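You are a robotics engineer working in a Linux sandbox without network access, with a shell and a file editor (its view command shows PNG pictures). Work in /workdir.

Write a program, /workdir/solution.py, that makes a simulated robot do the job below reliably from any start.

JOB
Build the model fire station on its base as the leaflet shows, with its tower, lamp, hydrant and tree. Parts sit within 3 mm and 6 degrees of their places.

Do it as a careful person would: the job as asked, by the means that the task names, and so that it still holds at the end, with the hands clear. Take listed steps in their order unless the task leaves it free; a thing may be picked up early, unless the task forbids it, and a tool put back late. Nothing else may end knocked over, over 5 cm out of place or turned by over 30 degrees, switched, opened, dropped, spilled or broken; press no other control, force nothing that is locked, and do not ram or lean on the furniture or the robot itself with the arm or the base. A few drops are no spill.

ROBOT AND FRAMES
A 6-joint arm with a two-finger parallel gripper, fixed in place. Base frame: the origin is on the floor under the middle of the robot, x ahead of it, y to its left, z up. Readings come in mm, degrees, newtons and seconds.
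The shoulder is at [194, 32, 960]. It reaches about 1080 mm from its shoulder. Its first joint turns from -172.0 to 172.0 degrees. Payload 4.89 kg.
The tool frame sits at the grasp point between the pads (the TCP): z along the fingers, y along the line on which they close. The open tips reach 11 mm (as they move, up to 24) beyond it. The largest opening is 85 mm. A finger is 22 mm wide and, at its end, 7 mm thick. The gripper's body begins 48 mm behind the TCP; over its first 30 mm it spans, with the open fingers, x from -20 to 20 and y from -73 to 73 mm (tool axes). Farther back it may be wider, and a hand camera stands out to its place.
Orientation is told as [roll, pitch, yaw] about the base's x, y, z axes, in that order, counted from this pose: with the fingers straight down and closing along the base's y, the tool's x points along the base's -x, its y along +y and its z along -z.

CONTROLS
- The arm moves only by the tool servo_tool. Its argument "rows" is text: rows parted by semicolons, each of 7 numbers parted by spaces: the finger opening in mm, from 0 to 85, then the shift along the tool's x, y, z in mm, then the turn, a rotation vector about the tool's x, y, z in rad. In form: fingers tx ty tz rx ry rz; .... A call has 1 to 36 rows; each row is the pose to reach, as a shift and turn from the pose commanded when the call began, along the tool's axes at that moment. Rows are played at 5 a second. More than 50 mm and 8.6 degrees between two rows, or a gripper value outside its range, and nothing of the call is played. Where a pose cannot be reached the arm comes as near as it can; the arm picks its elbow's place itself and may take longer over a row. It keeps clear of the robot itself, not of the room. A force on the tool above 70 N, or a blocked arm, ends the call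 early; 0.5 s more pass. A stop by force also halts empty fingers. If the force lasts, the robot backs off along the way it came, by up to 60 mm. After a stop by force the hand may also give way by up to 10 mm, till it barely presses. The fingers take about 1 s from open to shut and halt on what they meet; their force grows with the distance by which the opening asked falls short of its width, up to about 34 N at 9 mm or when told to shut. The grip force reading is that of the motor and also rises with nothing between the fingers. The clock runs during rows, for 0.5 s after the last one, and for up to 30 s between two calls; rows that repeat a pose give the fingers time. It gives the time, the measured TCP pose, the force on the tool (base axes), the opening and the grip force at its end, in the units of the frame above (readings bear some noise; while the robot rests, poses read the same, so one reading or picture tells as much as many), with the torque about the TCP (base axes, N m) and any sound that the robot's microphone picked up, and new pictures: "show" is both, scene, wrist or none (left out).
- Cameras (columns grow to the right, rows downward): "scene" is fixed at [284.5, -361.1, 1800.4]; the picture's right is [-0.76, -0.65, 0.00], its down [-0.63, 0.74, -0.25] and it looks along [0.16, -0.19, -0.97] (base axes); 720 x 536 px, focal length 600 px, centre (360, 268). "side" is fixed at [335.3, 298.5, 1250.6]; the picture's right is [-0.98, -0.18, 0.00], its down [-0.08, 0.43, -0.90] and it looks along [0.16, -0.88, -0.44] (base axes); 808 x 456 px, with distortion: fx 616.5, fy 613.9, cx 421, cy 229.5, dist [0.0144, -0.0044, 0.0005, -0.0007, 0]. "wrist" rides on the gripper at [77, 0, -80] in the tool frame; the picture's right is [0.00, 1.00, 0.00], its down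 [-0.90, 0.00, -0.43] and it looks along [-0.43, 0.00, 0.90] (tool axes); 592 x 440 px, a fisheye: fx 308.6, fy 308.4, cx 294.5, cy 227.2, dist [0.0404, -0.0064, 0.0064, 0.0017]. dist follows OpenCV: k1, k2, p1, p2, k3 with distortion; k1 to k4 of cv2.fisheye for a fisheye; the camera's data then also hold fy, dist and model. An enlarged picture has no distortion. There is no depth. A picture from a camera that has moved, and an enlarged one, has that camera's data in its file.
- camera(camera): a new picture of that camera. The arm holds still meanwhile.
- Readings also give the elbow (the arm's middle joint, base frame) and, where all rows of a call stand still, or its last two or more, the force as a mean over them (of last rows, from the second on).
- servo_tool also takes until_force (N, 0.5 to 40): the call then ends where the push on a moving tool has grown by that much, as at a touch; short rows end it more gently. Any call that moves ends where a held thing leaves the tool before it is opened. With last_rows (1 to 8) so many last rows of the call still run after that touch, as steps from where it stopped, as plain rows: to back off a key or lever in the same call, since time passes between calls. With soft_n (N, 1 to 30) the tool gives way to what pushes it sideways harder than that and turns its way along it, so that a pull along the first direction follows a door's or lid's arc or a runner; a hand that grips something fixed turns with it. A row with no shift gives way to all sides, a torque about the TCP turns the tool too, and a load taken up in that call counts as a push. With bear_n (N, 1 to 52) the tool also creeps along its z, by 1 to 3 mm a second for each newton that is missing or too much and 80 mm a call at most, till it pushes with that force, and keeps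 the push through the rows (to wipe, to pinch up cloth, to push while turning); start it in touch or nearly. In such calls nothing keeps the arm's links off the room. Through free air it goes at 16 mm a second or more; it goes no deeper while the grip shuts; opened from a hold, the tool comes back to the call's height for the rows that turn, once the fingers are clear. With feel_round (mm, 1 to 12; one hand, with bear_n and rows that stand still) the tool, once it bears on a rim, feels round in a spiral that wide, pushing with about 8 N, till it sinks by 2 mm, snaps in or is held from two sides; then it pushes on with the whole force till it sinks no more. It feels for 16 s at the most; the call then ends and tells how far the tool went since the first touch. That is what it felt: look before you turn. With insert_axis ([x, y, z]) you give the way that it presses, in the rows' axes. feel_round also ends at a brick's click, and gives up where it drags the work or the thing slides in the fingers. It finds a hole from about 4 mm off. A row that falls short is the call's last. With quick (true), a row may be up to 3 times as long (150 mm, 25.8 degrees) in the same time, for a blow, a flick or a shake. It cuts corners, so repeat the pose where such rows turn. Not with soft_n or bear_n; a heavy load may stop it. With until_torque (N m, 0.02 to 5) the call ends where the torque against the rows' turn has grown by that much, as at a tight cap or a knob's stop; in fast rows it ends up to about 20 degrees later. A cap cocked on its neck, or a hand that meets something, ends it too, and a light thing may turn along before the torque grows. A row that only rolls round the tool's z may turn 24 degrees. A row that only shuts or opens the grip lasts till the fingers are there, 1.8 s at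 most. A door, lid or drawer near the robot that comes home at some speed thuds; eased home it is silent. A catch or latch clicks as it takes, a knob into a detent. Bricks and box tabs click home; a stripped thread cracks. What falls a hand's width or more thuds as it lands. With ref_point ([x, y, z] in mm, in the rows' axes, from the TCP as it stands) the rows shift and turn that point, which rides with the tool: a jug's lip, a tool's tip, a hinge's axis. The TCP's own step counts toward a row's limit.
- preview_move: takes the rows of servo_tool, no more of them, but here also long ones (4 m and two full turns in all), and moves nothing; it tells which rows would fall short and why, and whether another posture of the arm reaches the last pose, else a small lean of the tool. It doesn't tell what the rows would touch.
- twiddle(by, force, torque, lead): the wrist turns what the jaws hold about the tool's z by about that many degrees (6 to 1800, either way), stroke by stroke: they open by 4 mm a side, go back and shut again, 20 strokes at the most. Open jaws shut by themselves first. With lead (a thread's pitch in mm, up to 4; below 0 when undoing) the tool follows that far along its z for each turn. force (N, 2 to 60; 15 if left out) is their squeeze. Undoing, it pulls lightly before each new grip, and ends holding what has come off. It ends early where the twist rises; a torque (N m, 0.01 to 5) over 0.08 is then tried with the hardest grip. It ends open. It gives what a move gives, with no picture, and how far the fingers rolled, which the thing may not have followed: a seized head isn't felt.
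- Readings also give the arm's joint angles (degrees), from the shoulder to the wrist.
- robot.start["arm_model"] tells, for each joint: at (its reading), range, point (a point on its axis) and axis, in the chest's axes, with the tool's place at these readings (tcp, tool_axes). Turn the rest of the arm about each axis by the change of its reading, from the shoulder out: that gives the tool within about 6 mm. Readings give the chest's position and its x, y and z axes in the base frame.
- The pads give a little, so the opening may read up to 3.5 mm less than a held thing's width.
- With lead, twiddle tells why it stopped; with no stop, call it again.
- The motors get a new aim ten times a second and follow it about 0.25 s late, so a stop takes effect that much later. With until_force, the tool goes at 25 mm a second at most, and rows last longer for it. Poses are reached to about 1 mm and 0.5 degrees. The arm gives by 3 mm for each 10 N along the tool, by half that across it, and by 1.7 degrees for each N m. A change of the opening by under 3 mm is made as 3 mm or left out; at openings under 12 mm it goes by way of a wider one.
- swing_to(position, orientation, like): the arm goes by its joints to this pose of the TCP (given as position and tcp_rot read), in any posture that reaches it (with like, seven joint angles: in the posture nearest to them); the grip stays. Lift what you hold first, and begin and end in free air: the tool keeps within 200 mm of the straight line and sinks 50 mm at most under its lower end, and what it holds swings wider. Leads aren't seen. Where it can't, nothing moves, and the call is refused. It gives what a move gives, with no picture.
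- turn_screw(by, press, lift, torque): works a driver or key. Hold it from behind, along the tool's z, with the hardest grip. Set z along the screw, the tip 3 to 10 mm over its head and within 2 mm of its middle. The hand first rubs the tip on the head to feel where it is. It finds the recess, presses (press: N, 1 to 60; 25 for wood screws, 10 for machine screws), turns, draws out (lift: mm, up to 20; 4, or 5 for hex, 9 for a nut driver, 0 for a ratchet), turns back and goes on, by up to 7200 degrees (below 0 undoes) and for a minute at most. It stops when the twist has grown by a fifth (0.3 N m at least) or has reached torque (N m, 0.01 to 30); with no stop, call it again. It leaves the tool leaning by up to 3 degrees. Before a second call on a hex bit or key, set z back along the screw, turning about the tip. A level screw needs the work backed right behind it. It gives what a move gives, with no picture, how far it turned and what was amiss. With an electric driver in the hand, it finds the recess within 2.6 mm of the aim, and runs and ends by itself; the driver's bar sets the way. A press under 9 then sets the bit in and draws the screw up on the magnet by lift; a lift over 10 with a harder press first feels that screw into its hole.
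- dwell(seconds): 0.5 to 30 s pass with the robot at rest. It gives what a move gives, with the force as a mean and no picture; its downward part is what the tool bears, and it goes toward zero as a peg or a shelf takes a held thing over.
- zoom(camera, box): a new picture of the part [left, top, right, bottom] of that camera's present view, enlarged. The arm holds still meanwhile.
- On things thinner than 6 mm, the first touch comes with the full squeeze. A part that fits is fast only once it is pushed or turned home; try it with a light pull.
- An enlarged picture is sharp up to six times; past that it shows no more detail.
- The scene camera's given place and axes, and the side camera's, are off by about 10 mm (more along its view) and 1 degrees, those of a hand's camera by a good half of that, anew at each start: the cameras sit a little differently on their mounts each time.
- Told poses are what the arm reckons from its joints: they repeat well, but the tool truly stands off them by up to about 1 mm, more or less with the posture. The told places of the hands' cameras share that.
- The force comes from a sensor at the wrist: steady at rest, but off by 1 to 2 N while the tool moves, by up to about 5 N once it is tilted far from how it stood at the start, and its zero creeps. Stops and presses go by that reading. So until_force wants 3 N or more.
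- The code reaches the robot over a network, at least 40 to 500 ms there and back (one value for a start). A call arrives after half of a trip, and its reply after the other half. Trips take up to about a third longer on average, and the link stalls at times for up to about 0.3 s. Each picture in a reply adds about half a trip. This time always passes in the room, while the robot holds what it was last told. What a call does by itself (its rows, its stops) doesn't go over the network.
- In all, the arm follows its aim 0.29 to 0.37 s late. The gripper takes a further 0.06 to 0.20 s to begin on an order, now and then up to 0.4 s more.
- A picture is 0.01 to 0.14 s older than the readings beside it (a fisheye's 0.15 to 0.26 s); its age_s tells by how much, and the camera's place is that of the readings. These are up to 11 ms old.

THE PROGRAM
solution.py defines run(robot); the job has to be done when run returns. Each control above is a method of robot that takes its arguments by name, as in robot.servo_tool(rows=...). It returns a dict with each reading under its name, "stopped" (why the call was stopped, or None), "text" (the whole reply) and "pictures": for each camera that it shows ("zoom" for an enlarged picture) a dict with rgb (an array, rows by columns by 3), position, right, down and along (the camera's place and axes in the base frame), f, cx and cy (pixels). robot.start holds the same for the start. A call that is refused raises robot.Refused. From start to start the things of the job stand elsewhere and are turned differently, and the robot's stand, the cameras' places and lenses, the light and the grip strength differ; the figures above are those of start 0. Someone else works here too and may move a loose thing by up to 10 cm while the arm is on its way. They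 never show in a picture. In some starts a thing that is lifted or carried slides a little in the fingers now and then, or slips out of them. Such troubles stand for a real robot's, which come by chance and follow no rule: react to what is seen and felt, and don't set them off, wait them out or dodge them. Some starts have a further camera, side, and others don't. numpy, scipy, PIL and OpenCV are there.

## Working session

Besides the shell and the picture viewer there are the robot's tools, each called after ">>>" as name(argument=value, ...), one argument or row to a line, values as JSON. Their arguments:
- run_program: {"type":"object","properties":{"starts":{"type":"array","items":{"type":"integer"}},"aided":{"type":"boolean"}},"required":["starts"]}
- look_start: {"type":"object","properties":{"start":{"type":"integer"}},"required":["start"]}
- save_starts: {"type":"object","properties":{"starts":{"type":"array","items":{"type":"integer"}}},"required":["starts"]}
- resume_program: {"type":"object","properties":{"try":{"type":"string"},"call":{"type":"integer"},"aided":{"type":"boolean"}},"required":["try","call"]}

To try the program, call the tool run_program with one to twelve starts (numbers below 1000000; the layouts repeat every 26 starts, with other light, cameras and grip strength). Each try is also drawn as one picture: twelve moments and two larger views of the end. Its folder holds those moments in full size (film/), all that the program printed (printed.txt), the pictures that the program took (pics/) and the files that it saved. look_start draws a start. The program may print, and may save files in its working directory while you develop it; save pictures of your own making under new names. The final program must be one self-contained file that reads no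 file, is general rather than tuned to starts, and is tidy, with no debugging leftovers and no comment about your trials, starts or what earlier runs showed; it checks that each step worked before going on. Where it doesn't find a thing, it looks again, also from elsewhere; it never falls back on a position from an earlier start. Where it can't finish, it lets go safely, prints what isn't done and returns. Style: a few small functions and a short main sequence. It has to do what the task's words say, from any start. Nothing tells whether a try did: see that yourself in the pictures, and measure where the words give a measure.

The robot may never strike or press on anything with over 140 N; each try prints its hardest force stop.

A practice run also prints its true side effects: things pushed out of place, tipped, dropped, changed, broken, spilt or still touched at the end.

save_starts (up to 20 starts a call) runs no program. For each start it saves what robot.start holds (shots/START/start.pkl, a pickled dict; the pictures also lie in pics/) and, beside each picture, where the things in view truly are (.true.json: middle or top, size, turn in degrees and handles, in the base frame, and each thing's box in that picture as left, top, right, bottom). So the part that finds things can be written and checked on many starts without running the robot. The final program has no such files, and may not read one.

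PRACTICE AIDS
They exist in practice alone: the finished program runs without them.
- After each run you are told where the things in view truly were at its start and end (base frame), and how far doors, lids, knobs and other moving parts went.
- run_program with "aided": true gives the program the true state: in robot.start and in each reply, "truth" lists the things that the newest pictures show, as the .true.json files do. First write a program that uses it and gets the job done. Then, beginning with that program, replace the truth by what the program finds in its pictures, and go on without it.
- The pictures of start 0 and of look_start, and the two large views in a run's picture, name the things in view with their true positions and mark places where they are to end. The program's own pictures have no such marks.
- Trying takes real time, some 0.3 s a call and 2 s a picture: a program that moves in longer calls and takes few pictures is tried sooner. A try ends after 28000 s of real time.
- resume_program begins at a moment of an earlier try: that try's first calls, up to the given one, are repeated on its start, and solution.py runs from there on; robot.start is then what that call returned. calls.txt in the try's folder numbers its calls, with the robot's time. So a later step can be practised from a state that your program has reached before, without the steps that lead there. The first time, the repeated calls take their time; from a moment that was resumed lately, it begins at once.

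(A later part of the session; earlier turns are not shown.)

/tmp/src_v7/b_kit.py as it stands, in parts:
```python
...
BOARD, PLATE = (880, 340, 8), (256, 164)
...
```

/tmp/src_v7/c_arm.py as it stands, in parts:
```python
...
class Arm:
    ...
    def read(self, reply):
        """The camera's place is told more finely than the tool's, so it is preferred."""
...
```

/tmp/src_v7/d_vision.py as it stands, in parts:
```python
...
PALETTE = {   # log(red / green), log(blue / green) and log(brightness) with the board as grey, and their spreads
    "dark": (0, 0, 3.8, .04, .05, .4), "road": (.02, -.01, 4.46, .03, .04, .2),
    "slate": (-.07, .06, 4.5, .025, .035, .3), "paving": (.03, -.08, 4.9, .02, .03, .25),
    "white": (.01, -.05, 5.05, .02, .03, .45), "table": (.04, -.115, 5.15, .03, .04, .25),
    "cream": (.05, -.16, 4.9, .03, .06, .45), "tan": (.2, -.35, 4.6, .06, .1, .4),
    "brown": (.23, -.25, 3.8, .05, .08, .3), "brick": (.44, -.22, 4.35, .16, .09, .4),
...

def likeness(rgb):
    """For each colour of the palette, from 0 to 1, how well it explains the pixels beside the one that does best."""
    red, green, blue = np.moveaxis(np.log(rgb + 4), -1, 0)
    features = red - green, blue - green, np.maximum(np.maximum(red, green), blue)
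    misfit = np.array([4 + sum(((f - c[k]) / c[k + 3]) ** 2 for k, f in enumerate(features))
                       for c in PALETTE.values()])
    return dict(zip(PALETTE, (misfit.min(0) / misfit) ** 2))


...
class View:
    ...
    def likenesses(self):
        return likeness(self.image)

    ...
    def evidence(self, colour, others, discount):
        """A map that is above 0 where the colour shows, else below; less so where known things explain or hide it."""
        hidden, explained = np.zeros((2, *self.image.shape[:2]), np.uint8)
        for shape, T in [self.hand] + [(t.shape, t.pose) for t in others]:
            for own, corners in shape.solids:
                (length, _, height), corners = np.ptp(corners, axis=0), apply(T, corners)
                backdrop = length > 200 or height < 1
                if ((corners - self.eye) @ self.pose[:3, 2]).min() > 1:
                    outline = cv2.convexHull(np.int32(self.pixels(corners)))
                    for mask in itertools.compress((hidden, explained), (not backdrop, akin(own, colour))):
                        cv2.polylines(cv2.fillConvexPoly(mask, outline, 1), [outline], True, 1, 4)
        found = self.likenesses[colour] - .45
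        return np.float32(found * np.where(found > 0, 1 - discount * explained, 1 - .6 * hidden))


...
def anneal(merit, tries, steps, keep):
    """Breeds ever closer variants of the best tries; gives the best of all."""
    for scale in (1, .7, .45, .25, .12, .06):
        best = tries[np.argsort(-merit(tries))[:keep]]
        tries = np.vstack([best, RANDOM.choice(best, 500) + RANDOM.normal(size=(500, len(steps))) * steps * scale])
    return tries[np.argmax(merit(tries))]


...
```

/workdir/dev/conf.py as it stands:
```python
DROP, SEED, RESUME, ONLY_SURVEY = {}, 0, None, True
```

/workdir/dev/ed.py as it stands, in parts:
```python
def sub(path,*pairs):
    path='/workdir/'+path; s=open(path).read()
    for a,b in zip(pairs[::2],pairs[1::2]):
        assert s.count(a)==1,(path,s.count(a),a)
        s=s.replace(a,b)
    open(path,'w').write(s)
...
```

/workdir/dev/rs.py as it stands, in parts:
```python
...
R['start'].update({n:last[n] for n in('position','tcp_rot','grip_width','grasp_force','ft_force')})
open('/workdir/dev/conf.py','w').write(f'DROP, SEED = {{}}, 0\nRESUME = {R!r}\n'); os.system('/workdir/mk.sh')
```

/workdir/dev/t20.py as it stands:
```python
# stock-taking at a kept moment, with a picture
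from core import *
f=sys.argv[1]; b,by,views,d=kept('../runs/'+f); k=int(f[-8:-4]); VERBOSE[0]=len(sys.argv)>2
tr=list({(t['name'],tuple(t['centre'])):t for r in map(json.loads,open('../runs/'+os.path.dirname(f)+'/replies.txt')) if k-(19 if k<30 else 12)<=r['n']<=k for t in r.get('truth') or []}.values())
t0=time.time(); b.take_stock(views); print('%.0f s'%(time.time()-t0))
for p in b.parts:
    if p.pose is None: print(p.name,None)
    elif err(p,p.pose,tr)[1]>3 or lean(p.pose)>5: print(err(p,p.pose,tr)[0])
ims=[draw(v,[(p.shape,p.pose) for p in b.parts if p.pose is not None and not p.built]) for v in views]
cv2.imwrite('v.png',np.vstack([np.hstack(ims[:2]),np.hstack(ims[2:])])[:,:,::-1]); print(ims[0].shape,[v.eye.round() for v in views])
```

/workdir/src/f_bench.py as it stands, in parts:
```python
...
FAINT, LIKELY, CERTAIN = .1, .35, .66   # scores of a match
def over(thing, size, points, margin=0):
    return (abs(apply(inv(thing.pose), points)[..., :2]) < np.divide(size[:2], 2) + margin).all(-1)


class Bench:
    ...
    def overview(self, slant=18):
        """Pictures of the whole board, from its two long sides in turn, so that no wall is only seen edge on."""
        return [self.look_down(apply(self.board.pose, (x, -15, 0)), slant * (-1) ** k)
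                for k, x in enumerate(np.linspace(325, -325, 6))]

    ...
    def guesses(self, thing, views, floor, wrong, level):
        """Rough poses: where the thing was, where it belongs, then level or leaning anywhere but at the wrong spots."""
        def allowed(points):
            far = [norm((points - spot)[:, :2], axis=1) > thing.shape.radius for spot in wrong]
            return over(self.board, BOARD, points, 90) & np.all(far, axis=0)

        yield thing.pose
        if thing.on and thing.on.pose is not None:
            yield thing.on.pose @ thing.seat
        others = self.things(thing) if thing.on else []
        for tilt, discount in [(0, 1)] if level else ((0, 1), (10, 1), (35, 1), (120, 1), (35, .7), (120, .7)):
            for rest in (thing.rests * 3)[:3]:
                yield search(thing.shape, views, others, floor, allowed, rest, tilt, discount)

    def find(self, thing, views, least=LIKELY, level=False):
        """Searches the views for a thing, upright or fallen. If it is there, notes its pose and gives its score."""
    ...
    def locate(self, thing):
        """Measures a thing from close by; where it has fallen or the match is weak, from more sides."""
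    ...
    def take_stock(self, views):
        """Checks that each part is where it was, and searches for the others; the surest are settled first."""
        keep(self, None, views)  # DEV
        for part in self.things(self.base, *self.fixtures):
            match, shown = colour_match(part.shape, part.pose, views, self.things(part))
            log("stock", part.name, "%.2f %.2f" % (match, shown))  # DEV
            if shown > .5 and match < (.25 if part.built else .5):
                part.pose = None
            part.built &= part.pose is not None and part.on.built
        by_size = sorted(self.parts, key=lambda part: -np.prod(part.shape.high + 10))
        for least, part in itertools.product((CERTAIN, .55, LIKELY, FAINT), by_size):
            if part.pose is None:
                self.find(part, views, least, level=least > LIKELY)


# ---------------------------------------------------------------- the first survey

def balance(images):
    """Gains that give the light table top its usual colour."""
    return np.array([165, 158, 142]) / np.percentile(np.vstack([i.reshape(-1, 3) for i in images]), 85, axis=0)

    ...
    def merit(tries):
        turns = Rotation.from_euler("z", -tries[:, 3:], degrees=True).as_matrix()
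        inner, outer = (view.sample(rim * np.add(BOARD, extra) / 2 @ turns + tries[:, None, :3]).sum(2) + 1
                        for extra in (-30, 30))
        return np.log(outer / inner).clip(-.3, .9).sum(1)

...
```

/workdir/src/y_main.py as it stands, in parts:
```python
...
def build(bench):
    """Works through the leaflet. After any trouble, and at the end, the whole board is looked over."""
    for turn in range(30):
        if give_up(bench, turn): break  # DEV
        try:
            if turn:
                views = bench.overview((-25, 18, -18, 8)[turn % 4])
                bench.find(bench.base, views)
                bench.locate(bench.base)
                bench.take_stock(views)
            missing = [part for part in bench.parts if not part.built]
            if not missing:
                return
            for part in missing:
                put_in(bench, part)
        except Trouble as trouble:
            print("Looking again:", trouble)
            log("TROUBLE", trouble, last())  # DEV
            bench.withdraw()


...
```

>>> run_program(
  starts=[299,303,312,313,314,315,316,317,318,319,320,321],
  aided=true,
)

```text
start 299: the program ran to its end; ended at 74 s after 25 calls; force stops 0; side effects: none; picture: runs/042_start299/film.png
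truly, at the start (base frame, mm): diorama base middle [700.0, -446.0, 803.0], turned -90.0 degrees; long brick wall middle [773.0, -201.0, 790.0], turned -90.0 degrees; short brick wall middle [698.0, -246.0, 790.0], turned -90.0 degrees; short brick wall middle [698.0, -146.0, 790.0], turned -90.0 degrees; red bay door middle [621.0, -246.0, 774.0], turned -90.0 degrees; red bay door middle [621.0, -146.0, 774.0], turned -90.0 degrees; name wall middle [548.0, -381.0, 764.0], turned -90.0 degrees; station roof middle [719.0, -692.0, 761.0], turned 94.0 degrees; hose tower middle [533.0, -541.0, 803.0], turned -133.0 degrees; belfry middle [483.0, -727.0, 767.0], turned 29.0 degrees; green spire middle [595.0, -784.0, 765.0], turned 33.0 degrees; street lamp middle [663.0, -190.0, 782.0], turned -142.0 degrees; hydrant middle [572.0, -431.0, 757.0], turned -139.0 degrees; model tree middle [619.0, -661.0, 783.0], turned -175.0 degrees; black work board middle [642.0, -446.0, 749.0], turned -90.0 degrees
truly, at the end (base frame, mm): diorama base middle [700.0, -446.0, 803.0], turned -90.0 degrees; long brick wall middle [773.0, -201.0, 790.0], turned -90.0 degrees; short brick wall middle [698.0, -246.0, 790.0], turned -90.0 degrees; short brick wall middle [698.0, -146.0, 790.0], turned -90.0 degrees; red bay door middle [621.0, -246.0, 774.0], turned -90.0 degrees; red bay door middle [621.0, -146.0, 774.0], turned -90.0 degrees; name wall middle [548.0, -381.0, 764.0], turned -90.0 degrees; station roof middle [719.0, -692.0, 761.0], turned 94.0 degrees; hose tower middle [533.0, -541.0, 803.0], turned -133.0 degrees; belfry middle [483.0, -727.0, 767.0], turned 29.0 degrees; green spire middle [595.0, -784.0, 765.0], turned 33.0 degrees; street lamp middle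 [663.0, -190.0, 782.0], turned -142.0 degrees; hydrant middle [572.0, -431.0, 757.0], turned -139.0 degrees; model tree middle [619.0, -661.0, 783.0], turned -175.0 degrees; leaflet middle [964.0, -477.0, 873.0], turned -87.0 degrees; black work board middle [642.0, -446.0, 749.0], turned -90.0 degrees
Not done: long wall, left wall, right wall, left door, right door, name wall, roof, tower, belfry, spire, tree, hydrant, lamp

start 303: the program ran to its end; ended at 76 s after 27 calls; force stops 0; side effects: none; picture: runs/042_start303/film.png
truly, at the start (base frame, mm): diorama base middle [597.0, -397.0, 803.0], turned -90.0 degrees; long brick wall middle [669.0, -152.0, 790.0], turned -90.0 degrees; short brick wall middle [594.0, -197.0, 790.0], turned -90.0 degrees; short brick wall middle [594.0, -97.0, 790.0], turned -90.0 degrees; red bay door middle [517.0, -197.0, 774.0], turned -90.0 degrees; red bay door middle [517.0, -97.0, 774.0], turned -90.0 degrees; name wall middle [444.0, -332.0, 764.0], turned -90.0 degrees; station roof middle [622.0, -696.0, 761.0], turned 105.0 degrees; hose tower middle [480.0, -649.0, 803.0], turned -140.0 degrees; belfry middle [385.0, -585.0, 767.0], turned 162.0 degrees; green spire middle [356.0, -696.0, 763.0], turned 157.0 degrees; street lamp middle [375.0, -531.0, 782.0], turned -168.0 degrees; hydrant middle [362.0, -497.0, 749.0], turned 96.0 degrees; model tree middle [391.0, -381.0, 783.0], turned -68.0 degrees; black work board middle [539.0, -397.0, 749.0], turned -90.0 degrees
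truly, at the end (base frame, mm): diorama base middle [597.0, -397.0, 803.0], turned -90.0 degrees; long brick wall middle [669.0, -152.0, 790.0], turned -90.0 degrees; short brick wall middle [594.0, -197.0, 790.0], turned -90.0 degrees; short brick wall middle [594.0, -97.0, 790.0], turned -90.0 degrees; red bay door middle [517.0, -197.0, 774.0], turned -90.0 degrees; red bay door middle [517.0, -97.0, 774.0], turned -90.0 degrees; name wall middle [444.0, -332.0, 764.0], turned -90.0 degrees; station roof middle [622.0, -696.0, 761.0], turned 105.0 degrees; hose tower middle [480.0, -649.0, 803.0], turned -140.0 degrees; belfry middle [385.0, -585.0, 767.0], turned 162.0 degrees; green spire middle [356.0, -696.0, 763.0], turned 157.0 degrees; street lamp middle [375.0, -531.0, 782.0], turned -168.0 degrees; hydrant middle [362.0, -497.0, 749.0], turned 96.0 degrees; model tree middle [391.0, -381.0, 783.0], turned -68.0 degrees; black work board middle [539.0, -397.0, 749.0], turned -90.0 degrees; leaflet middle [858.0, -486.0, 873.0], turned -95.0 degrees
Not done: long wall, left wall, right wall, left door, right door, name wall, roof, tower, belfry, spire, tree, hydrant, lamp

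start 312: the program ran to its end; ended at 70 s after 25 calls; force stops 0; side effects: none; picture: runs/042_start312/film.png
truly, at the start (base frame, mm): diorama base middle [594.0, -489.0, 803.0], turned -89.0 degrees; long brick wall middle [662.0, -243.0, 790.0], turned -89.0 degrees; short brick wall middle [588.0, -289.0, 790.0], turned -89.0 degrees; short brick wall middle [586.0, -189.0, 790.0], turned -89.0 degrees; red bay door middle [511.0, -290.0, 774.0], turned -89.0 degrees; red bay door middle [509.0, -190.0, 774.0], turned -89.0 degrees; name wall middle [440.0, -426.0, 764.0], turned -89.0 degrees; station roof middle [636.0, -822.0, 761.0], turned 70.0 degrees; hose tower middle [402.0, -732.0, 803.0], turned -106.0 degrees; belfry middle [443.0, -856.0, 767.0], turned -34.0 degrees; green spire middle [354.0, -599.0, 763.0], turned -113.0 degrees; street lamp middle [367.0, -315.0, 782.0], turned 110.0 degrees; hydrant middle [370.0, -513.0, 757.0], turned -38.0 degrees; model tree middle [528.0, -830.0, 783.0], turned -94.0 degrees; black work board middle [536.0, -490.0, 749.0], turned -89.0 degrees
truly, at the end (base frame, mm): diorama base middle [594.0, -489.0, 803.0], turned -89.0 degrees; long brick wall middle [662.0, -243.0, 790.0], turned -89.0 degrees; short brick wall middle [588.0, -289.0, 790.0], turned -89.0 degrees; short brick wall middle [586.0, -189.0, 790.0], turned -89.0 degrees; red bay door middle [511.0, -290.0, 774.0], turned -89.0 degrees; red bay door middle [509.0, -190.0, 774.0], turned -89.0 degrees; name wall middle [440.0, -426.0, 764.0], turned -89.0 degrees; station roof middle [636.0, -822.0, 761.0], turned 70.0 degrees; hose tower middle [402.0, -732.0, 803.0], turned -106.0 degrees; belfry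 middle [443.0, -856.0, 767.0], turned -34.0 degrees; green spire middle [354.0, -599.0, 763.0], turned -113.0 degrees; street lamp middle [367.0, -315.0, 782.0], turned 110.0 degrees; hydrant middle [370.0, -513.0, 757.0], turned -38.0 degrees; model tree middle [528.0, -830.0, 783.0], turned -94.0 degrees; black work board middle [536.0, -490.0, 749.0], turned -89.0 degrees; leaflet middle [864.0, -509.0, 873.0], turned -84.0 degrees
Not done: long wall, left wall, right wall, left door, right door, name wall, roof, tower, belfry, spire, tree, hydrant, lamp

start 313: the program ran to its end; ended at 85 s after 27 calls; force stops 0; side effects: none; picture: runs/042_start313/film.png
truly, at the start (base frame, mm): diorama base middle [547.0, -497.0, 803.0], turned -90.0 degrees; long brick wall middle [619.0, -252.0, 790.0], turned -90.0 degrees; short brick wall middle [544.0, -297.0, 790.0], turned -90.0 degrees; short brick wall middle [544.0, -197.0, 790.0], turned -90.0 degrees; red bay door middle [467.0, -297.0, 774.0], turned -90.0 degrees; red bay door middle [467.0, -197.0, 774.0], turned -90.0 degrees; name wall middle [394.0, -432.0, 764.0], turned -90.0 degrees; station roof middle [644.0, -822.0, 761.0], turned 118.0 degrees; hose tower middle [328.0, -530.0, 803.0], turned -176.0 degrees; belfry middle [342.0, -825.0, 767.0], turned -22.0 degrees; green spire middle [454.0, -688.0, 765.0], turned -132.0 degrees; street lamp middle [364.0, -277.0, 782.0], turned 146.0 degrees; model tree middle [364.0, -643.0, 783.0], turned 55.0 degrees; leaflet middle [796.0, -455.0, 873.0], turned -92.0 degrees
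truly, at the end (base frame, mm): diorama base middle [547.0, -497.0, 803.0], turned -90.0 degrees; long brick wall middle [619.0, -252.0, 790.0], turned -90.0 degrees; short brick wall middle [544.0, -297.0, 790.0], turned -90.0 degrees; short brick wall middle [544.0, -197.0, 790.0], turned -90.0 degrees; red bay door middle [467.0, -297.0, 774.0], turned -90.0 degrees; red bay door middle [467.0, -197.0, 774.0], turned -90.0 degrees; name wall middle [394.0, -432.0, 764.0], turned -90.0 degrees; station roof middle [644.0, -822.0, 761.0], turned 118.0 degrees; hose tower middle [328.0, -530.0, 803.0], turned -176.0 degrees; belfry middle [342.0, -825.0, 767.0], turned -22.0 degrees; green spire middle [454.0, -688.0, 765.0], turned -132.0 degrees; street lamp middle [364.0, -277.0, 782.0], turned 146.0 degrees; hydrant middle [306.0, -596.0, 749.0], turned 58.0 degrees; model tree middle [364.0, -643.0, 783.0], turned 55.0 degrees; leaflet middle [796.0, -455.0, 873.0], turned -92.0 degrees; black work board middle [489.0, -497.0, 749.0], turned -90.0 degrees
Not done: long wall, left wall, right wall, left door, right door, name wall, roof, tower, belfry, spire, tree, hydrant, lamp

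start 314: the program ran to its end; ended at 70 s after 27 calls; force stops 0; side effects: none; picture: runs/042_start314/film.png
truly, at the start (base frame, mm): diorama base middle [545.0, -477.0, 803.0], turned -89.0 degrees; long brick wall middle [614.0, -230.0, 790.0], turned -89.0 degrees; short brick wall middle [539.0, -277.0, 790.0], turned -89.0 degrees; short brick wall middle [538.0, -177.0, 790.0], turned -89.0 degrees; red bay door middle [462.0, -278.0, 774.0], turned -89.0 degrees; red bay door middle [461.0, -178.0, 774.0], turned -89.0 degrees; name wall middle [391.0, -414.0, 764.0], turned -89.0 degrees; station roof middle [590.0, -776.0, 761.0], turned -177.0 degrees; hose tower middle [465.0, -842.0, 803.0], turned -43.0 degrees; belfry middle [325.0, -732.0, 767.0], turned 168.0 degrees; green spire middle [437.0, -649.0, 765.0], turned 19.0 degrees; street lamp middle [346.0, -330.0, 782.0], turned -142.0 degrees; hydrant middle [337.0, -658.0, 757.0], turned -33.0 degrees; model tree middle [360.0, -607.0, 783.0], turned 30.0 degrees; black work board middle [487.0, -477.0, 749.0], turned -89.0 degrees
truly, at the end (base frame, mm): diorama base middle [545.0, -477.0, 803.0], turned -89.0 degrees; long brick wall middle [614.0, -230.0, 790.0], turned -89.0 degrees; short brick wall middle [539.0, -277.0, 790.0], turned -89.0 degrees; short brick wall middle [538.0, -177.0, 790.0], turned -89.0 degrees; red bay door middle [462.0, -278.0, 774.0], turned -89.0 degrees; red bay door middle [461.0, -178.0, 774.0], turned -89.0 degrees; name wall middle [391.0, -414.0, 764.0], turned -89.0 degrees; station roof middle [590.0, -776.0, 761.0], turned -177.0 degrees; hose tower middle [465.0, -842.0, 803.0], turned -43.0 degrees; belfry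 middle [325.0, -732.0, 767.0], turned 168.0 degrees; green spire middle [437.0, -649.0, 765.0], turned 19.0 degrees; street lamp middle [346.0, -330.0, 782.0], turned -142.0 degrees; hydrant middle [337.0, -658.0, 757.0], turned -33.0 degrees; model tree middle [360.0, -607.0, 783.0], turned 30.0 degrees; black work board middle [487.0, -477.0, 749.0], turned -89.0 degrees; leaflet middle [814.0, -535.0, 873.0], turned -92.0 degrees
Not done: long wall, left wall, right wall, left door, right door, name wall, roof, tower, belfry, spire, tree, hydrant, lamp

start 315: the program ran to its end; ended at 67 s after 26 calls; force stops 0; side effects: none; picture: runs/042_start315/film.png
truly, at the start (base frame, mm): diorama base middle [547.0, -547.0, 803.0], turned -90.0 degrees; long brick wall middle [619.0, -302.0, 790.0], turned -90.0 degrees; short brick wall middle [544.0, -347.0, 790.0], turned -90.0 degrees; short brick wall middle [544.0, -247.0, 790.0], turned -90.0 degrees; red bay door middle [467.0, -347.0, 774.0], turned -90.0 degrees; red bay door middle [467.0, -247.0, 774.0], turned -90.0 degrees; name wall middle [394.0, -482.0, 764.0], turned -90.0 degrees; station roof middle [593.0, -865.0, 761.0], turned 107.0 degrees; hose tower middle [431.0, -920.0, 803.0], turned -8.0 degrees; belfry middle [327.0, -758.0, 767.0], turned -94.0 degrees; green spire middle [408.0, -656.0, 765.0], turned -32.0 degrees; street lamp middle [400.0, -357.0, 782.0], turned 17.0 degrees; hydrant middle [308.0, -612.0, 749.0], turned -153.0 degrees; model tree middle [354.0, -404.0, 783.0], turned -8.0 degrees
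truly, at the end (base frame, mm): diorama base middle [547.0, -547.0, 803.0], turned -90.0 degrees; long brick wall middle [619.0, -302.0, 790.0], turned -90.0 degrees; short brick wall middle [544.0, -347.0, 790.0], turned -90.0 degrees; short brick wall middle [544.0, -247.0, 790.0], turned -90.0 degrees; red bay door middle [467.0, -347.0, 774.0], turned -90.0 degrees; red bay door middle [467.0, -247.0, 774.0], turned -90.0 degrees; name wall middle [394.0, -482.0, 764.0], turned -90.0 degrees; station roof middle [593.0, -865.0, 761.0], turned 107.0 degrees; hose tower middle [431.0, -920.0, 803.0], turned -8.0 degrees; belfry middle [327.0, -758.0, 767.0], turned -94.0 degrees; green spire middle [408.0, -656.0, 765.0], turned -32.0 degrees; street lamp middle [400.0, -357.0, 782.0], turned 17.0 degrees; hydrant middle [308.0, -612.0, 749.0], turned -153.0 degrees; model tree middle [354.0, -404.0, 783.0], turned -8.0 degrees; black work board middle [489.0, -547.0, 749.0], turned -90.0 degrees; leaflet middle [818.0, -607.0, 873.0], turned -78.0 degrees
Not done: long wall, left wall, right wall, left door, right door, name wall, roof, tower, belfry, spire, tree, hydrant, lamp

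start 316: the program ran to its end; ended at 78 s after 27 calls; force stops 0; side effects: none; picture: runs/042_start316/film.png
truly, at the start (base frame, mm): diorama base middle [497.0, -497.0, 803.0], turned -90.0 degrees; long brick wall middle [569.0, -252.0, 790.0], turned -90.0 degrees; short brick wall middle [494.0, -297.0, 790.0], turned -90.0 degrees; short brick wall middle [494.0, -197.0, 790.0], turned -90.0 degrees; red bay door middle [417.0, -297.0, 774.0], turned -90.0 degrees; red bay door middle [417.0, -197.0, 774.0], turned -90.0 degrees; name wall middle [344.0, -432.0, 764.0], turned -90.0 degrees; station roof middle [587.0, -814.0, 761.0], turned -76.0 degrees; hose tower middle [366.0, -699.0, 803.0], turned -130.0 degrees; belfry middle [454.0, -739.0, 767.0], turned -80.0 degrees; green spire middle [359.0, -861.0, 765.0], turned 5.0 degrees; street lamp middle [317.0, -250.0, 782.0], turned 25.0 degrees; hydrant middle [254.0, -470.0, 749.0], turned 23.0 degrees; model tree middle [344.0, -553.0, 783.0], turned 109.0 degrees
truly, at the end (base frame, mm): diorama base middle [497.0, -497.0, 803.0], turned -90.0 degrees; long brick wall middle [569.0, -252.0, 790.0], turned -90.0 degrees; short brick wall middle [494.0, -297.0, 790.0], turned -90.0 degrees; short brick wall middle [494.0, -197.0, 790.0], turned -90.0 degrees; red bay door middle [417.0, -297.0, 774.0], turned -90.0 degrees; red bay door middle [417.0, -197.0, 774.0], turned -90.0 degrees; name wall middle [344.0, -432.0, 764.0], turned -90.0 degrees; station roof middle [587.0, -814.0, 761.0], turned -76.0 degrees; hose tower middle [366.0, -699.0, 803.0], turned -130.0 degrees; belfry middle [454.0, -739.0, 767.0], turned -80.0 degrees; green spire middle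 [359.0, -861.0, 765.0], turned 5.0 degrees; street lamp middle [317.0, -250.0, 782.0], turned 25.0 degrees; hydrant middle [254.0, -470.0, 749.0], turned 23.0 degrees; model tree middle [344.0, -553.0, 783.0], turned 109.0 degrees; leaflet middle [775.0, -482.0, 873.0], turned -97.0 degrees; black work board middle [439.0, -497.0, 749.0], turned -90.0 degrees
Not done: long wall, left wall, right wall, left door, right door, name wall, roof, tower, belfry, spire, tree, hydrant, lamp

start 317: the program did not end by itself; ended at 69 s after 26 calls; force stops 0; side effects: none; picture: runs/042_start317/film.png
truly, at the start (base frame, mm): diorama base middle [647.0, -497.0, 803.0], turned -90.0 degrees; long brick wall middle [719.0, -252.0, 790.0], turned -90.0 degrees; short brick wall middle [644.0, -297.0, 790.0], turned -90.0 degrees; short brick wall middle [644.0, -197.0, 790.0], turned -90.0 degrees; red bay door middle [567.0, -297.0, 774.0], turned -90.0 degrees; red bay door middle [567.0, -197.0, 774.0], turned -90.0 degrees; name wall middle [494.0, -432.0, 764.0], turned -90.0 degrees; station roof middle [676.0, -829.0, 761.0], turned -112.0 degrees; hose tower middle [421.0, -425.0, 803.0], turned -6.0 degrees; belfry middle [438.0, -514.0, 767.0], turned -138.0 degrees; green spire middle [474.0, -645.0, 765.0], turned -157.0 degrees; street lamp middle [579.0, -701.0, 782.0], turned -60.0 degrees; hydrant middle [569.0, -345.0, 757.0], turned 7.0 degrees; model tree middle [433.0, -788.0, 783.0], turned 178.0 degrees
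truly, at the end (base frame, mm): diorama base middle [647.0, -497.0, 803.0], turned -90.0 degrees; long brick wall middle [719.0, -252.0, 790.0], turned -90.0 degrees; short brick wall middle [644.0, -297.0, 790.0], turned -90.0 degrees; short brick wall middle [644.0, -197.0, 790.0], turned -90.0 degrees; red bay door middle [567.0, -297.0, 774.0], turned -90.0 degrees; red bay door middle [567.0, -197.0, 774.0], turned -90.0 degrees; name wall middle [494.0, -432.0, 764.0], turned -90.0 degrees; station roof middle [676.0, -829.0, 761.0], turned -112.0 degrees; hose tower middle [421.0, -425.0, 803.0], turned -6.0 degrees; belfry middle [438.0, -514.0, 767.0], turned -138.0 degrees; green spire middle [474.0, -645.0, 765.0], turned -157.0 degrees; street lamp middle [579.0, -701.0, 782.0], turned -60.0 degrees; hydrant middle [569.0, -345.0, 757.0], turned 7.0 degrees; model tree middle [433.0, -788.0, 783.0], turned 178.0 degrees; leaflet middle [886.0, -442.0, 873.0], turned -88.0 degrees; black work board middle [589.0, -497.0, 749.0], turned -90.0 degrees

start 318: the program ran to its end; ended at 65 s after 25 calls; force stops 0; side effects: none; picture: runs/042_start318/film.png
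truly, at the start (base frame, mm): diorama base middle [642.0, -452.0, 803.0], turned -89.0 degrees; long brick wall middle [710.0, -206.0, 790.0], turned -89.0 degrees; short brick wall middle [636.0, -252.0, 790.0], turned -89.0 degrees; short brick wall middle [634.0, -152.0, 790.0], turned -89.0 degrees; red bay door middle [559.0, -254.0, 774.0], turned -89.0 degrees; red bay door middle [557.0, -154.0, 774.0], turned -89.0 degrees; name wall middle [488.0, -390.0, 764.0], turned -89.0 degrees; station roof middle [708.0, -732.0, 761.0], turned -87.0 degrees; hose tower middle [438.0, -584.0, 803.0], turned 115.0 degrees; belfry middle [475.0, -641.0, 767.0], turned -164.0 degrees; green spire middle [546.0, -704.0, 765.0], turned -145.0 degrees; street lamp middle [425.0, -340.0, 782.0], turned 97.0 degrees; hydrant middle [528.0, -822.0, 757.0], turned 127.0 degrees; model tree middle [436.0, -462.0, 783.0], turned 174.0 degrees
truly, at the end (base frame, mm): diorama base middle [642.0, -452.0, 803.0], turned -89.0 degrees; long brick wall middle [710.0, -206.0, 790.0], turned -89.0 degrees; short brick wall middle [636.0, -252.0, 790.0], turned -89.0 degrees; short brick wall middle [634.0, -152.0, 790.0], turned -89.0 degrees; red bay door middle [559.0, -254.0, 774.0], turned -89.0 degrees; red bay door middle [557.0, -154.0, 774.0], turned -89.0 degrees; name wall middle [488.0, -390.0, 764.0], turned -89.0 degrees; station roof middle [708.0, -732.0, 761.0], turned -87.0 degrees; hose tower middle [438.0, -584.0, 803.0], turned 115.0 degrees; belfry middle [475.0, -641.0, 767.0], turned -164.0 degrees; green spire middle [546.0, -704.0, 765.0], turned -145.0 degrees; street lamp middle [425.0, -340.0, 782.0], turned 97.0 degrees; hydrant middle [528.0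, -822.0, 757.0], turned 127.0 degrees; model tree middle [436.0, -462.0, 783.0], turned 174.0 degrees; black work board middle [584.0, -453.0, 749.0], turned -89.0 degrees; leaflet middle [911.0, -516.0, 873.0], turned -94.0 degrees
Not done: long wall, left wall, right wall, left door, right door, name wall, roof, tower, belfry, spire, tree, hydrant, lamp

start 319: the program ran to its end; ended at 83 s after 27 calls; force stops 0; side effects: none; picture: runs/042_start319/film.png
truly, at the start (base frame, mm): diorama base middle [541.0, -433.0, 803.0], turned -89.0 degrees; long brick wall middle [607.0, -186.0, 790.0], turned -89.0 degrees; short brick wall middle [533.0, -233.0, 790.0], turned -89.0 degrees; short brick wall middle [531.0, -133.0, 790.0], turned -89.0 degrees; red bay door middle [456.0, -235.0, 774.0], turned -89.0 degrees; red bay door middle [454.0, -135.0, 774.0], turned -89.0 degrees; name wall middle [387.0, -372.0, 764.0], turned -89.0 degrees; station roof middle [593.0, -769.0, 761.0], turned 97.0 degrees; hose tower middle [325.0, -442.0, 803.0], turned 53.0 degrees; belfry middle [420.0, -480.0, 767.0], turned 152.0 degrees; green spire middle [407.0, -785.0, 765.0], turned -31.0 degrees; street lamp middle [367.0, -503.0, 782.0], turned -174.0 degrees; hydrant middle [325.0, -633.0, 757.0], turned -98.0 degrees; model tree middle [346.0, -785.0, 783.0], turned 11.0 degrees; black work board middle [483.0, -434.0, 749.0], turned -89.0 degrees
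truly, at the end (base frame, mm): diorama base middle [541.0, -433.0, 803.0], turned -89.0 degrees; long brick wall middle [607.0, -186.0, 790.0], turned -89.0 degrees; short brick wall middle [533.0, -233.0, 790.0], turned -89.0 degrees; short brick wall middle [531.0, -133.0, 790.0], turned -89.0 degrees; red bay door middle [456.0, -235.0, 774.0], turned -89.0 degrees; red bay door middle [454.0, -135.0, 774.0], turned -89.0 degrees; name wall middle [387.0, -372.0, 764.0], turned -89.0 degrees; station roof middle [593.0, -769.0, 761.0], turned 97.0 degrees; hose tower middle [325.0, -442.0, 803.0], turned 53.0 degrees; belfry middle [420.0, -480.0, 767.0], turned 152.0 degrees; green spire middle [407.0, -785.0, 765.0], turned -31.0 degrees; street lamp middle [367.0, -503.0, 782.0], turned -174.0 degrees; hydrant middle [325.0, -633.0, 757.0], turned -98.0 degrees; model tree middle [346.0, -785.0, 783.0], turned 11.0 degrees; black work board middle [483.0, -434.0, 749.0], turned -89.0 degrees; leaflet middle [805.0, -433.0, 873.0], turned -91.0 degrees
Not done: long wall, left wall, right wall, left door, right door, name wall, roof, tower, belfry, spire, tree, hydrant, lamp

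start 320: the program ran to its end; ended at 64 s after 25 calls; force stops 0; side effects: none; picture: runs/042_start320/film.png
truly, at the start (base frame, mm): diorama base middle [697.0, -397.0, 803.0], turned -90.0 degrees; long brick wall middle [769.0, -152.0, 790.0], turned -90.0 degrees; short brick wall middle [694.0, -197.0, 790.0], turned -90.0 degrees; short brick wall middle [694.0, -97.0, 790.0], turned -90.0 degrees; red bay door middle [617.0, -197.0, 774.0], turned -90.0 degrees; red bay door middle [617.0, -97.0, 774.0], turned -90.0 degrees; name wall middle [544.0, -332.0, 764.0], turned -90.0 degrees; station roof middle [750.0, -736.0, 761.0], turned -176.0 degrees; hose tower middle [470.0, -537.0, 803.0], turned 6.0 degrees; belfry middle [619.0, -771.0, 767.0], turned -137.0 degrees; green spire middle [631.0, -609.0, 765.0], turned 82.0 degrees; street lamp middle [507.0, -221.0, 782.0], turned 59.0 degrees; hydrant middle [579.0, -437.0, 757.0], turned -127.0 degrees; model tree middle [538.0, -491.0, 783.0], turned -55.0 degrees
truly, at the end (base frame, mm): diorama base middle [697.0, -397.0, 803.0], turned -90.0 degrees; long brick wall middle [769.0, -152.0, 790.0], turned -90.0 degrees; short brick wall middle [694.0, -197.0, 790.0], turned -90.0 degrees; short brick wall middle [694.0, -97.0, 790.0], turned -90.0 degrees; red bay door middle [617.0, -197.0, 774.0], turned -90.0 degrees; red bay door middle [617.0, -97.0, 774.0], turned -90.0 degrees; name wall middle [544.0, -332.0, 764.0], turned -90.0 degrees; station roof middle [750.0, -736.0, 761.0], turned -176.0 degrees; hose tower middle [470.0, -537.0, 803.0], turned 6.0 degrees; belfry middle [619.0, -771.0, 767.0], turned -137.0 degrees; green spire middle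 [631.0, -609.0, 765.0], turned 82.0 degrees; street lamp middle [507.0, -221.0, 782.0], turned 59.0 degrees; hydrant middle [579.0, -437.0, 757.0], turned -127.0 degrees; model tree middle [538.0, -491.0, 783.0], turned -55.0 degrees; black work board middle [639.0, -397.0, 749.0], turned -90.0 degrees; leaflet middle [952.0, -346.0, 873.0], turned -82.0 degrees
Not done: long wall, left wall, right wall, left door, right door, name wall, roof, tower, belfry, spire, tree, hydrant, lamp

start 321: the program ran to its end; ended at 75 s after 27 calls; force stops 0; side effects: none; picture: runs/042_start321/film.png
truly, at the start (base frame, mm): diorama base middle [497.0, -497.0, 803.0], turned -90.0 degrees; long brick wall middle [569.0, -252.0, 790.0], turned -90.0 degrees; short brick wall middle [494.0, -297.0, 790.0], turned -90.0 degrees; short brick wall middle [494.0, -197.0, 790.0], turned -90.0 degrees; red bay door middle [417.0, -297.0, 774.0], turned -90.0 degrees; red bay door middle [417.0, -197.0, 774.0], turned -90.0 degrees; name wall middle [344.0, -432.0, 764.0], turned -90.0 degrees; station roof middle [561.0, -777.0, 761.0], turned 6.0 degrees; hose tower middle [298.0, -440.0, 803.0], turned 75.0 degrees; belfry middle [409.0, -736.0, 767.0], turned -70.0 degrees; green spire middle [278.0, -803.0, 765.0], turned -166.0 degrees; street lamp middle [320.0, -312.0, 782.0], turned 118.0 degrees; hydrant middle [394.0, -481.0, 757.0], turned 168.0 degrees; model tree middle [377.0, -677.0, 783.0], turned 124.0 degrees
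truly, at the end (base frame, mm): diorama base middle [497.0, -497.0, 803.0], turned -90.0 degrees; long brick wall middle [569.0, -252.0, 790.0], turned -90.0 degrees; short brick wall middle [494.0, -297.0, 790.0], turned -90.0 degrees; short brick wall middle [494.0, -197.0, 790.0], turned -90.0 degrees; red bay door middle [417.0, -297.0, 774.0], turned -90.0 degrees; red bay door middle [417.0, -197.0, 774.0], turned -90.0 degrees; name wall middle [344.0, -432.0, 764.0], turned -90.0 degrees; station roof middle [561.0, -777.0, 761.0], turned 6.0 degrees; hose tower middle [298.0, -440.0, 803.0], turned 75.0 degrees; belfry middle [409.0, -736.0, 767.0], turned -70.0 degrees; green spire middle [278.0, -803.0, 765.0], turned -166.0 degrees; street lamp middle [320.0, -312.0, 782.0], turned 118.0 degrees; hydrant middle [394.0, -481.0, 757.0], turned 168.0 degrees; model tree middle [377.0, -677.0, 783.0], turned 124.0 degrees; leaflet middle [738.0, -487.0, 873.0], turned -88.0 degrees; black work board middle [439.0, -497.0, 749.0], turned -90.0 degrees
Not done: long wall, left wall, right wall, left door, right door, name wall, roof, tower, belfry, spire, tree, hydrant, lamp
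```

```bash
cd /workdir; ls -la runs/042_start317; cat runs/042_start317/printed.txt; tail -3 runs/042_start317/calls.txt | cut -c1-200; tail -12 runs/042_start317/log.txt | cut -c1-200; python3 dev/rep.py runs/042_*; grep -h calibrated runs/042_*/log.txt | awk '{print $(NF-1),$NF}' | xargs
```

```text
total 1468
drwxr-xr-x   4 agent agent    4096 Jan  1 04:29 .
drwxr-xr-x 121 agent agent    4096 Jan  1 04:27 ..
-rw-r--r--   1 agent agent     458 Jan  1  1970 calls.txt
drwxr-xr-x   2 agent agent    4096 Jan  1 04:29 film
-rw-r--r--   1 agent agent 1318159 Jan  1  1970 film.png
-rw-r--r--   1 agent agent     264 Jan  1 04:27 log.txt
drwxr-xr-x   2 agent agent    4096 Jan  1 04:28 pics
-rw-r--r--   1 agent agent       0 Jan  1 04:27 printed.txt
-rw-r--r--   1 agent agent   76259 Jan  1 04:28 replies.txt
-rw-r--r--   1 agent agent   79195 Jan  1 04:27 solution.py
24 64.2 s zoom
25 69.0 s servo_tool
26 69.1 s zoom
[13 30] rough board (597.08 -478.55 740.00 | 0.00 0.00 -90.81)
[13 30] board (595.61 -491.77 740.00 | 0.00 0.00 -90.23) 0.31187854389268754
[13 30] board (595.61 -503.65 740.00 | 0.00 0.00 -90.20) 0.3287757185171265
[13 30] gain [0.94762051 0.98427196 1.02923535]
== runs/042_start299
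== runs/042_start303
== runs/042_start312
   [25 70] find belfry 6 0.55 False
   [25 70] find belfry 6 0.35 False
   [25 70] find belfry 6 0.17 ((761.60 -607.44 781.97 | 172.90 12.65 -2.77), TRUE-est [-314.5 -246.5    2.8] tilt 0)
== runs/042_start313
== runs/042_start314
== runs/042_start315
== runs/042_start316
== runs/042_start317
== runs/042_start318
== runs/042_start319
   [27 82] find spire 6 0.72 ((408.74 -783.61 747.86 | 0.00 -0.00 -120.56), TRUE-est [-1.7 -1.4 -3.1] tilt 0)
== runs/042_start320
   [25 64] find belfry 6 0.55 False
== runs/042_start321
0.75 0.83 0.81 0.83 0.74 0.80 0.79 0.82 0.82 0.84 0.80 0.83 0.81 0.82 0.83 0.85 0.78 0.81 0.77 0.81 0.83 0.86
```

```bash
cd /workdir; for r in runs/042_*; do echo $r $(stat -c %y $r/solution.py $r/replies.txt $r/log.txt $r/film | cut -c12-19); done; tail -c 600 runs/042_start317/replies.txt; echo; python3 - <<'E'
import json
for l in open('/workdir/runs/042_start317/replies.txt'):
    r=json.loads(l)
    if r['n']>22: print(r['n'],r.get('position'),r['text'][:150].replace('\n',' | '))
E
free -m; cat /sys/fs/cgroup/memory.max /sys/fs/cgroup/memory.peak /sys/fs/cgroup/memory.events 2>/dev/null; df -h /workdir /tmp | cat; ls runs/042_start317/pics | tail -4
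```

```text
runs/042_start299 04:27:43 04:29:28 04:32:13 04:32:19
runs/042_start303 04:27:09 04:28:48 04:32:10 04:32:16
runs/042_start312 04:27:46 04:29:27 04:32:53 04:32:58
runs/042_start313 04:27:02 04:28:44 04:32:01 04:32:07
runs/042_start314 04:26:27 04:28:08 04:30:29 04:30:36
runs/042_start315 04:27:51 04:29:28 04:32:14 04:32:21
runs/042_start316 04:27:06 04:28:46 04:31:43 04:31:49
runs/042_start317 04:27:08 04:28:40 04:27:59 04:29:12
runs/042_start318 04:26:25 04:28:05 04:30:37 04:30:43
runs/042_start319 04:26:27 04:28:14 04:31:17 04:31:24
runs/042_start320 04:26:24 04:27:55 04:31:42 04:31:48
runs/042_start321 04:27:43 04:29:27 04:32:07 04:32:12
"foot_top_z": [748.0, 816.0]}, {"name": "hydrant", "centre": [569.0, -345.0, 757.0], "size": [13.0, 13.0, 18.0], "yaw": 7.0, "tilt": 0, "foot_top_z": [748.0, 766.0]}, {"name": "model tree", "centre": [433.0, -788.0, 783.0], "size": [36.0, 34.0, 70.0], "yaw": 178.0, "tilt": 0, "foot_top_z": [748.0, 818.0]}, {"name": "leaflet", "centre": [886.0, -442.0, 873.0], "size": [420.0, 193.0, 265.0], "yaw": -88.0, "tilt": 0, "foot_top_z": [740.0, 1005.0]}, {"name": "black work board", "centre": [589.0, -497.0, 749.0], "size": [880.0, 340.0, 19.0], "yaw": -90.0, "tilt": 0, "foot_top_z": [740.0, 759.0]}]}

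23 [595.2, -558.5, 908.9] clock: 64.1 | position: [595.2, -558.5, 908.9] | tcp_rot: [-30.1, 19.8, 176.2] | ft_force: [0.1, 0.7, 0.7] | ft_torque: [-0.13, 0.08, -0.04] | grip_width: 85.3 | 
24 None 1.07 times; it has an f, cx and cy of its own
25 [726.7, -308.9, 899.6] clock: 69.0 | position: [726.7, -308.9, 899.6] | tcp_rot: [29.8, -39.9, -153.7] | ft_force: [1.6, 0.0, 1.5] | ft_torque: [0.16, 0.04, -0.14] | grip_width: 85.3 | 
26 None 1.63 times; it has an f, cx and cy of its own
               total        used        free      shared  buff/cache   available
Mem:            3984         320        3711          13         153        3664
Swap:              0           0           0
Filesystem      Size  Used Avail Use% Mounted on
/dev/vda        252G   13G   69G  16% /
/dev/vda        252G   13G   69G  16% /
033_wrist.json
033_wrist.png
034_zoom.json
034_zoom.png
```

>>> run_program(
  starts=[317],
  aided=true,
)

```text
start 317: the program ran to its end; ended at 69 s after 26 calls; force stops 0; side effects: none; picture: runs/043_start317/film.png
truly, at the start (base frame, mm): diorama base middle [647.0, -497.0, 803.0], turned -90.0 degrees; long brick wall middle [719.0, -252.0, 790.0], turned -90.0 degrees; short brick wall middle [644.0, -297.0, 790.0], turned -90.0 degrees; short brick wall middle [644.0, -197.0, 790.0], turned -90.0 degrees; red bay door middle [567.0, -297.0, 774.0], turned -90.0 degrees; red bay door middle [567.0, -197.0, 774.0], turned -90.0 degrees; name wall middle [494.0, -432.0, 764.0], turned -90.0 degrees; station roof middle [676.0, -829.0, 761.0], turned -112.0 degrees; hose tower middle [421.0, -425.0, 803.0], turned -6.0 degrees; belfry middle [438.0, -514.0, 767.0], turned -138.0 degrees; green spire middle [474.0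, -645.0, 765.0], turned -157.0 degrees; street lamp middle [579.0, -701.0, 782.0], turned -60.0 degrees; hydrant middle [569.0, -345.0, 757.0], turned 7.0 degrees; model tree middle [433.0, -788.0, 783.0], turned 178.0 degrees
truly, at the end (base frame, mm): diorama base middle [647.0, -497.0, 803.0], turned -90.0 degrees; long brick wall middle [719.0, -252.0, 790.0], turned -90.0 degrees; short brick wall middle [644.0, -297.0, 790.0], turned -90.0 degrees; short brick wall middle [644.0, -197.0, 790.0], turned -90.0 degrees; red bay door middle [567.0, -297.0, 774.0], turned -90.0 degrees; red bay door middle [567.0, -197.0, 774.0], turned -90.0 degrees; name wall middle [494.0, -432.0, 764.0], turned -90.0 degrees; station roof middle [676.0, -829.0, 761.0], turned -112.0 degrees; hose tower middle [421.0, -425.0, 803.0], turned -6.0 degrees; belfry middle [438.0, -514.0, 767.0], turned -138.0 degrees; green spire middle [474.0, -645.0, 765.0], turned -157.0 degrees; street lamp middle [579.0, -701.0, 782.0], turned -60.0 degrees; hydrant middle [569.0, -345.0, 757.0], turned 7.0 degrees; model tree middle [433.0, -788.0, 783.0], turned 178.0 degrees; leaflet middle [886.0, -442.0, 873.0], turned -88.0 degrees; black work board middle [589.0, -497.0, 749.0], turned -90.0 degrees
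Not done: long wall, left wall, right wall, left door, right door, name wall, roof, tower, belfry, spire, tree, hydrant, lamp
```

View /workdir/dev/v.png

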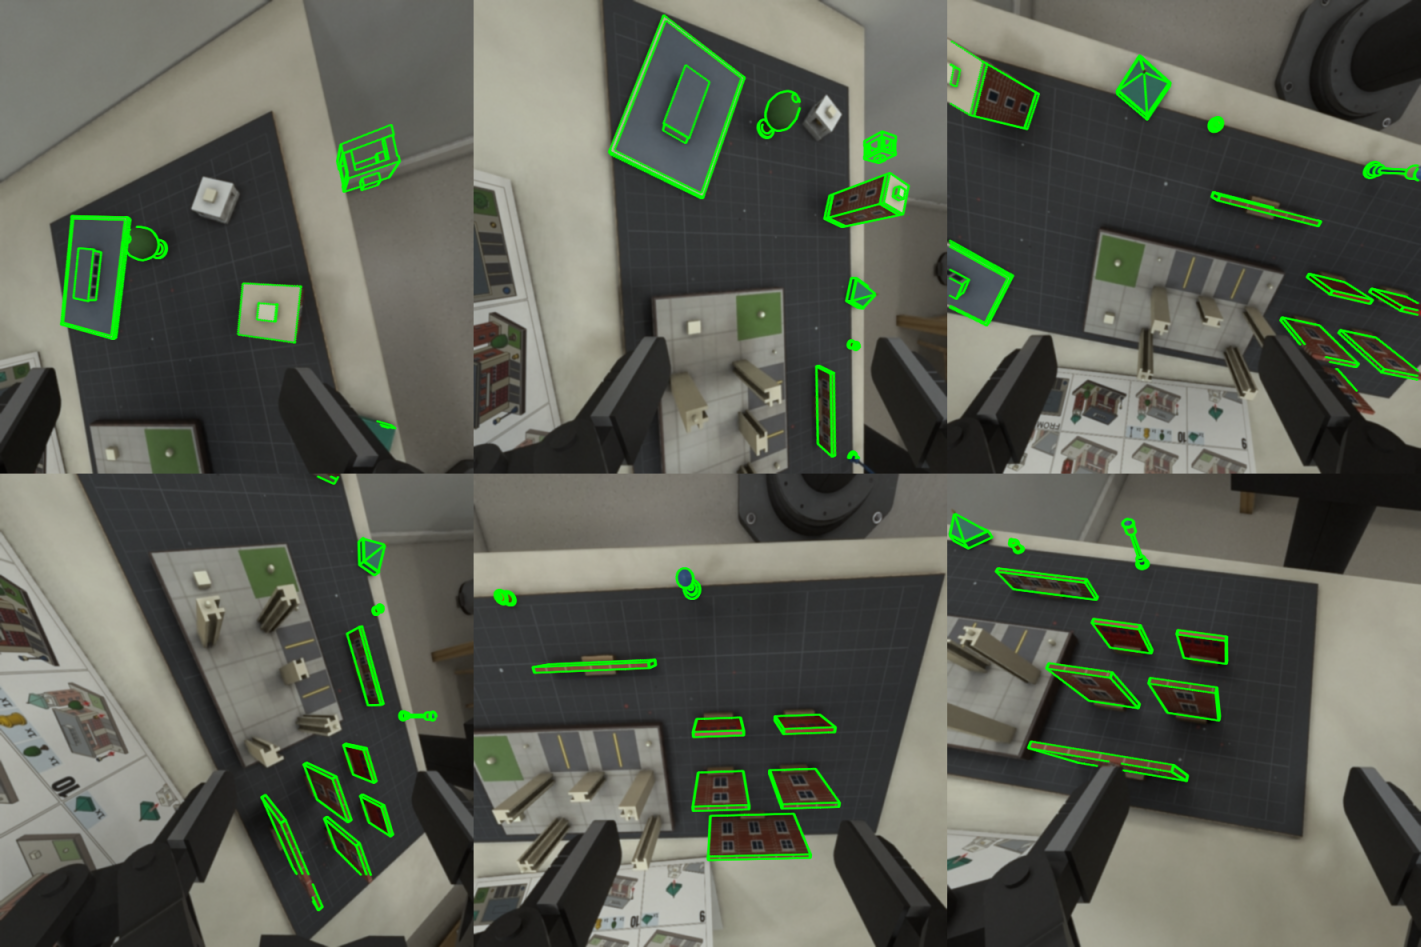

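```bash
cd /workdir/dev; python3 - <<'E'
from ed import *
sub('src/d_vision.py',
'''def likeness(rgb):
''','''def likeness(rgb, dtype=np.float32):
''',
'''    misfit = np.array([4 + sum(((f - c[k]) / c[k + 3]) ** 2 for k, f in enumerate(features))
                       for c in PALETTE.values()])
    return dict(zip(PALETTE, (misfit.min(0) / misfit) ** 2))
''','''    misfits = [4 + sum(((f - c[k]) / c[k + 3]) ** 2 for k, f in enumerate(features)) for c in PALETTE.values()]
    least = functools.reduce(np.minimum, misfits)
    return {colour: dtype((least / misfit) ** 2) for colour, misfit in zip(PALETTE, misfits)}
''',
'return likeness(self.image)','return likeness(self.image, np.float16)',
'found = self.likenesses[colour] - .45','found = np.float32(self.likenesses[colour]) - .45',
'''        best = tries[np.argsort(-merit(tries))[:keep]]
''','''        merits = np.concatenate([merit(tries[k:k + 600]) for k in range(0, len(tries), 600)])
        best = tries[np.argsort(-merits)[:keep]]
''')
sub('src/f_bench.py','over(self.board, BOARD, points, 90) & np.all','over(self.board, BOARD, points, 5 if level else 90) & np.all',
'''        """Rough poses: where the thing was, where it belongs, then level or leaning anywhere but at the wrong spots."""
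''','''        """Rough poses: where the thing was, where it belongs, then anywhere but at the wrong spots:
        level on the board, or else also leaning or beside the board."""
''')
E
python3 t21.py; sed -i 's/k-19<=/k-27<=/; s/runs=sorted(glob.glob(.*))\[int/runs=sorted(glob.glob("..\/runs\/%s*\/k00[1-4]*.pkl"%sys.argv[2]))[int/' t19.py; sed -i 's/(19 if k<30 else 12)/(27 if k<30 else 16)/' t20.py; python3 t19.py 0 04[23] & python3 t19.py 1 04[23]; wait
```

```text
py peak 10 now 10
core peak 83 now 83
bench peak 128 now 128
search peak 257 now 253
float16
fit peak 305 now 254
stock 32 peak 305 now 254
042_start312 33s ['spire      d=[ 0.5  0.3 -0.5]   yaw   0.9 tilt 12.0/13']
6 bad 1 []
042_start303 32s ['spire      d=[ 0.6  0.2 -0.5]   yaw   0.6 tilt 11.6/13']
6 bad 1 []
```

```bash
cd /workdir/dev; python3 - <<'E'
from ed import *
sub('src/y_main.py','''                views = bench.overview((-25, 18, -18, 8)[turn % 4])
                bench.find(bench.base, views)
                bench.locate(bench.base)
                bench.take_stock(views)
''','''                bench.look_over((-25, 18, -18, 8)[turn % 4])
''')
sub('src/f_bench.py','''                self.find(part, views, least, level=least > LIKELY)
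''','''                self.find(part, views, least, level=least > LIKELY)

    def look_over(self, slant):
        views = self.overview(slant)
        self.find(self.base, views)
        self.locate(self.base)
        self.take_stock(views)
''')
sub('dev/rs.py',"DROP, SEED = {{}}, 0","DROP, SEED, ONLY_SURVEY = {{}}, 0, False")
E
echo 'DROP, SEED, RESUME, ONLY_SURVEY = {}, 0, None, False' > conf.py; cd ..; ./mk.sh; cat > dev/ends.py <<'E'
# the true end state of aided runs, relative to the base
import sys,json,glob,numpy as np
for run in sys.argv[1:]:
    print(run[5:],open(run+'/printed.txt').read().strip().replace('\n',' | ')[-400:])
E
(for i in $(seq 1 400); do free -m | awk '/Mem/{print $3}'; sleep 10; done > /tmp/mem.txt &)
```

```text
1460 solution.py
```

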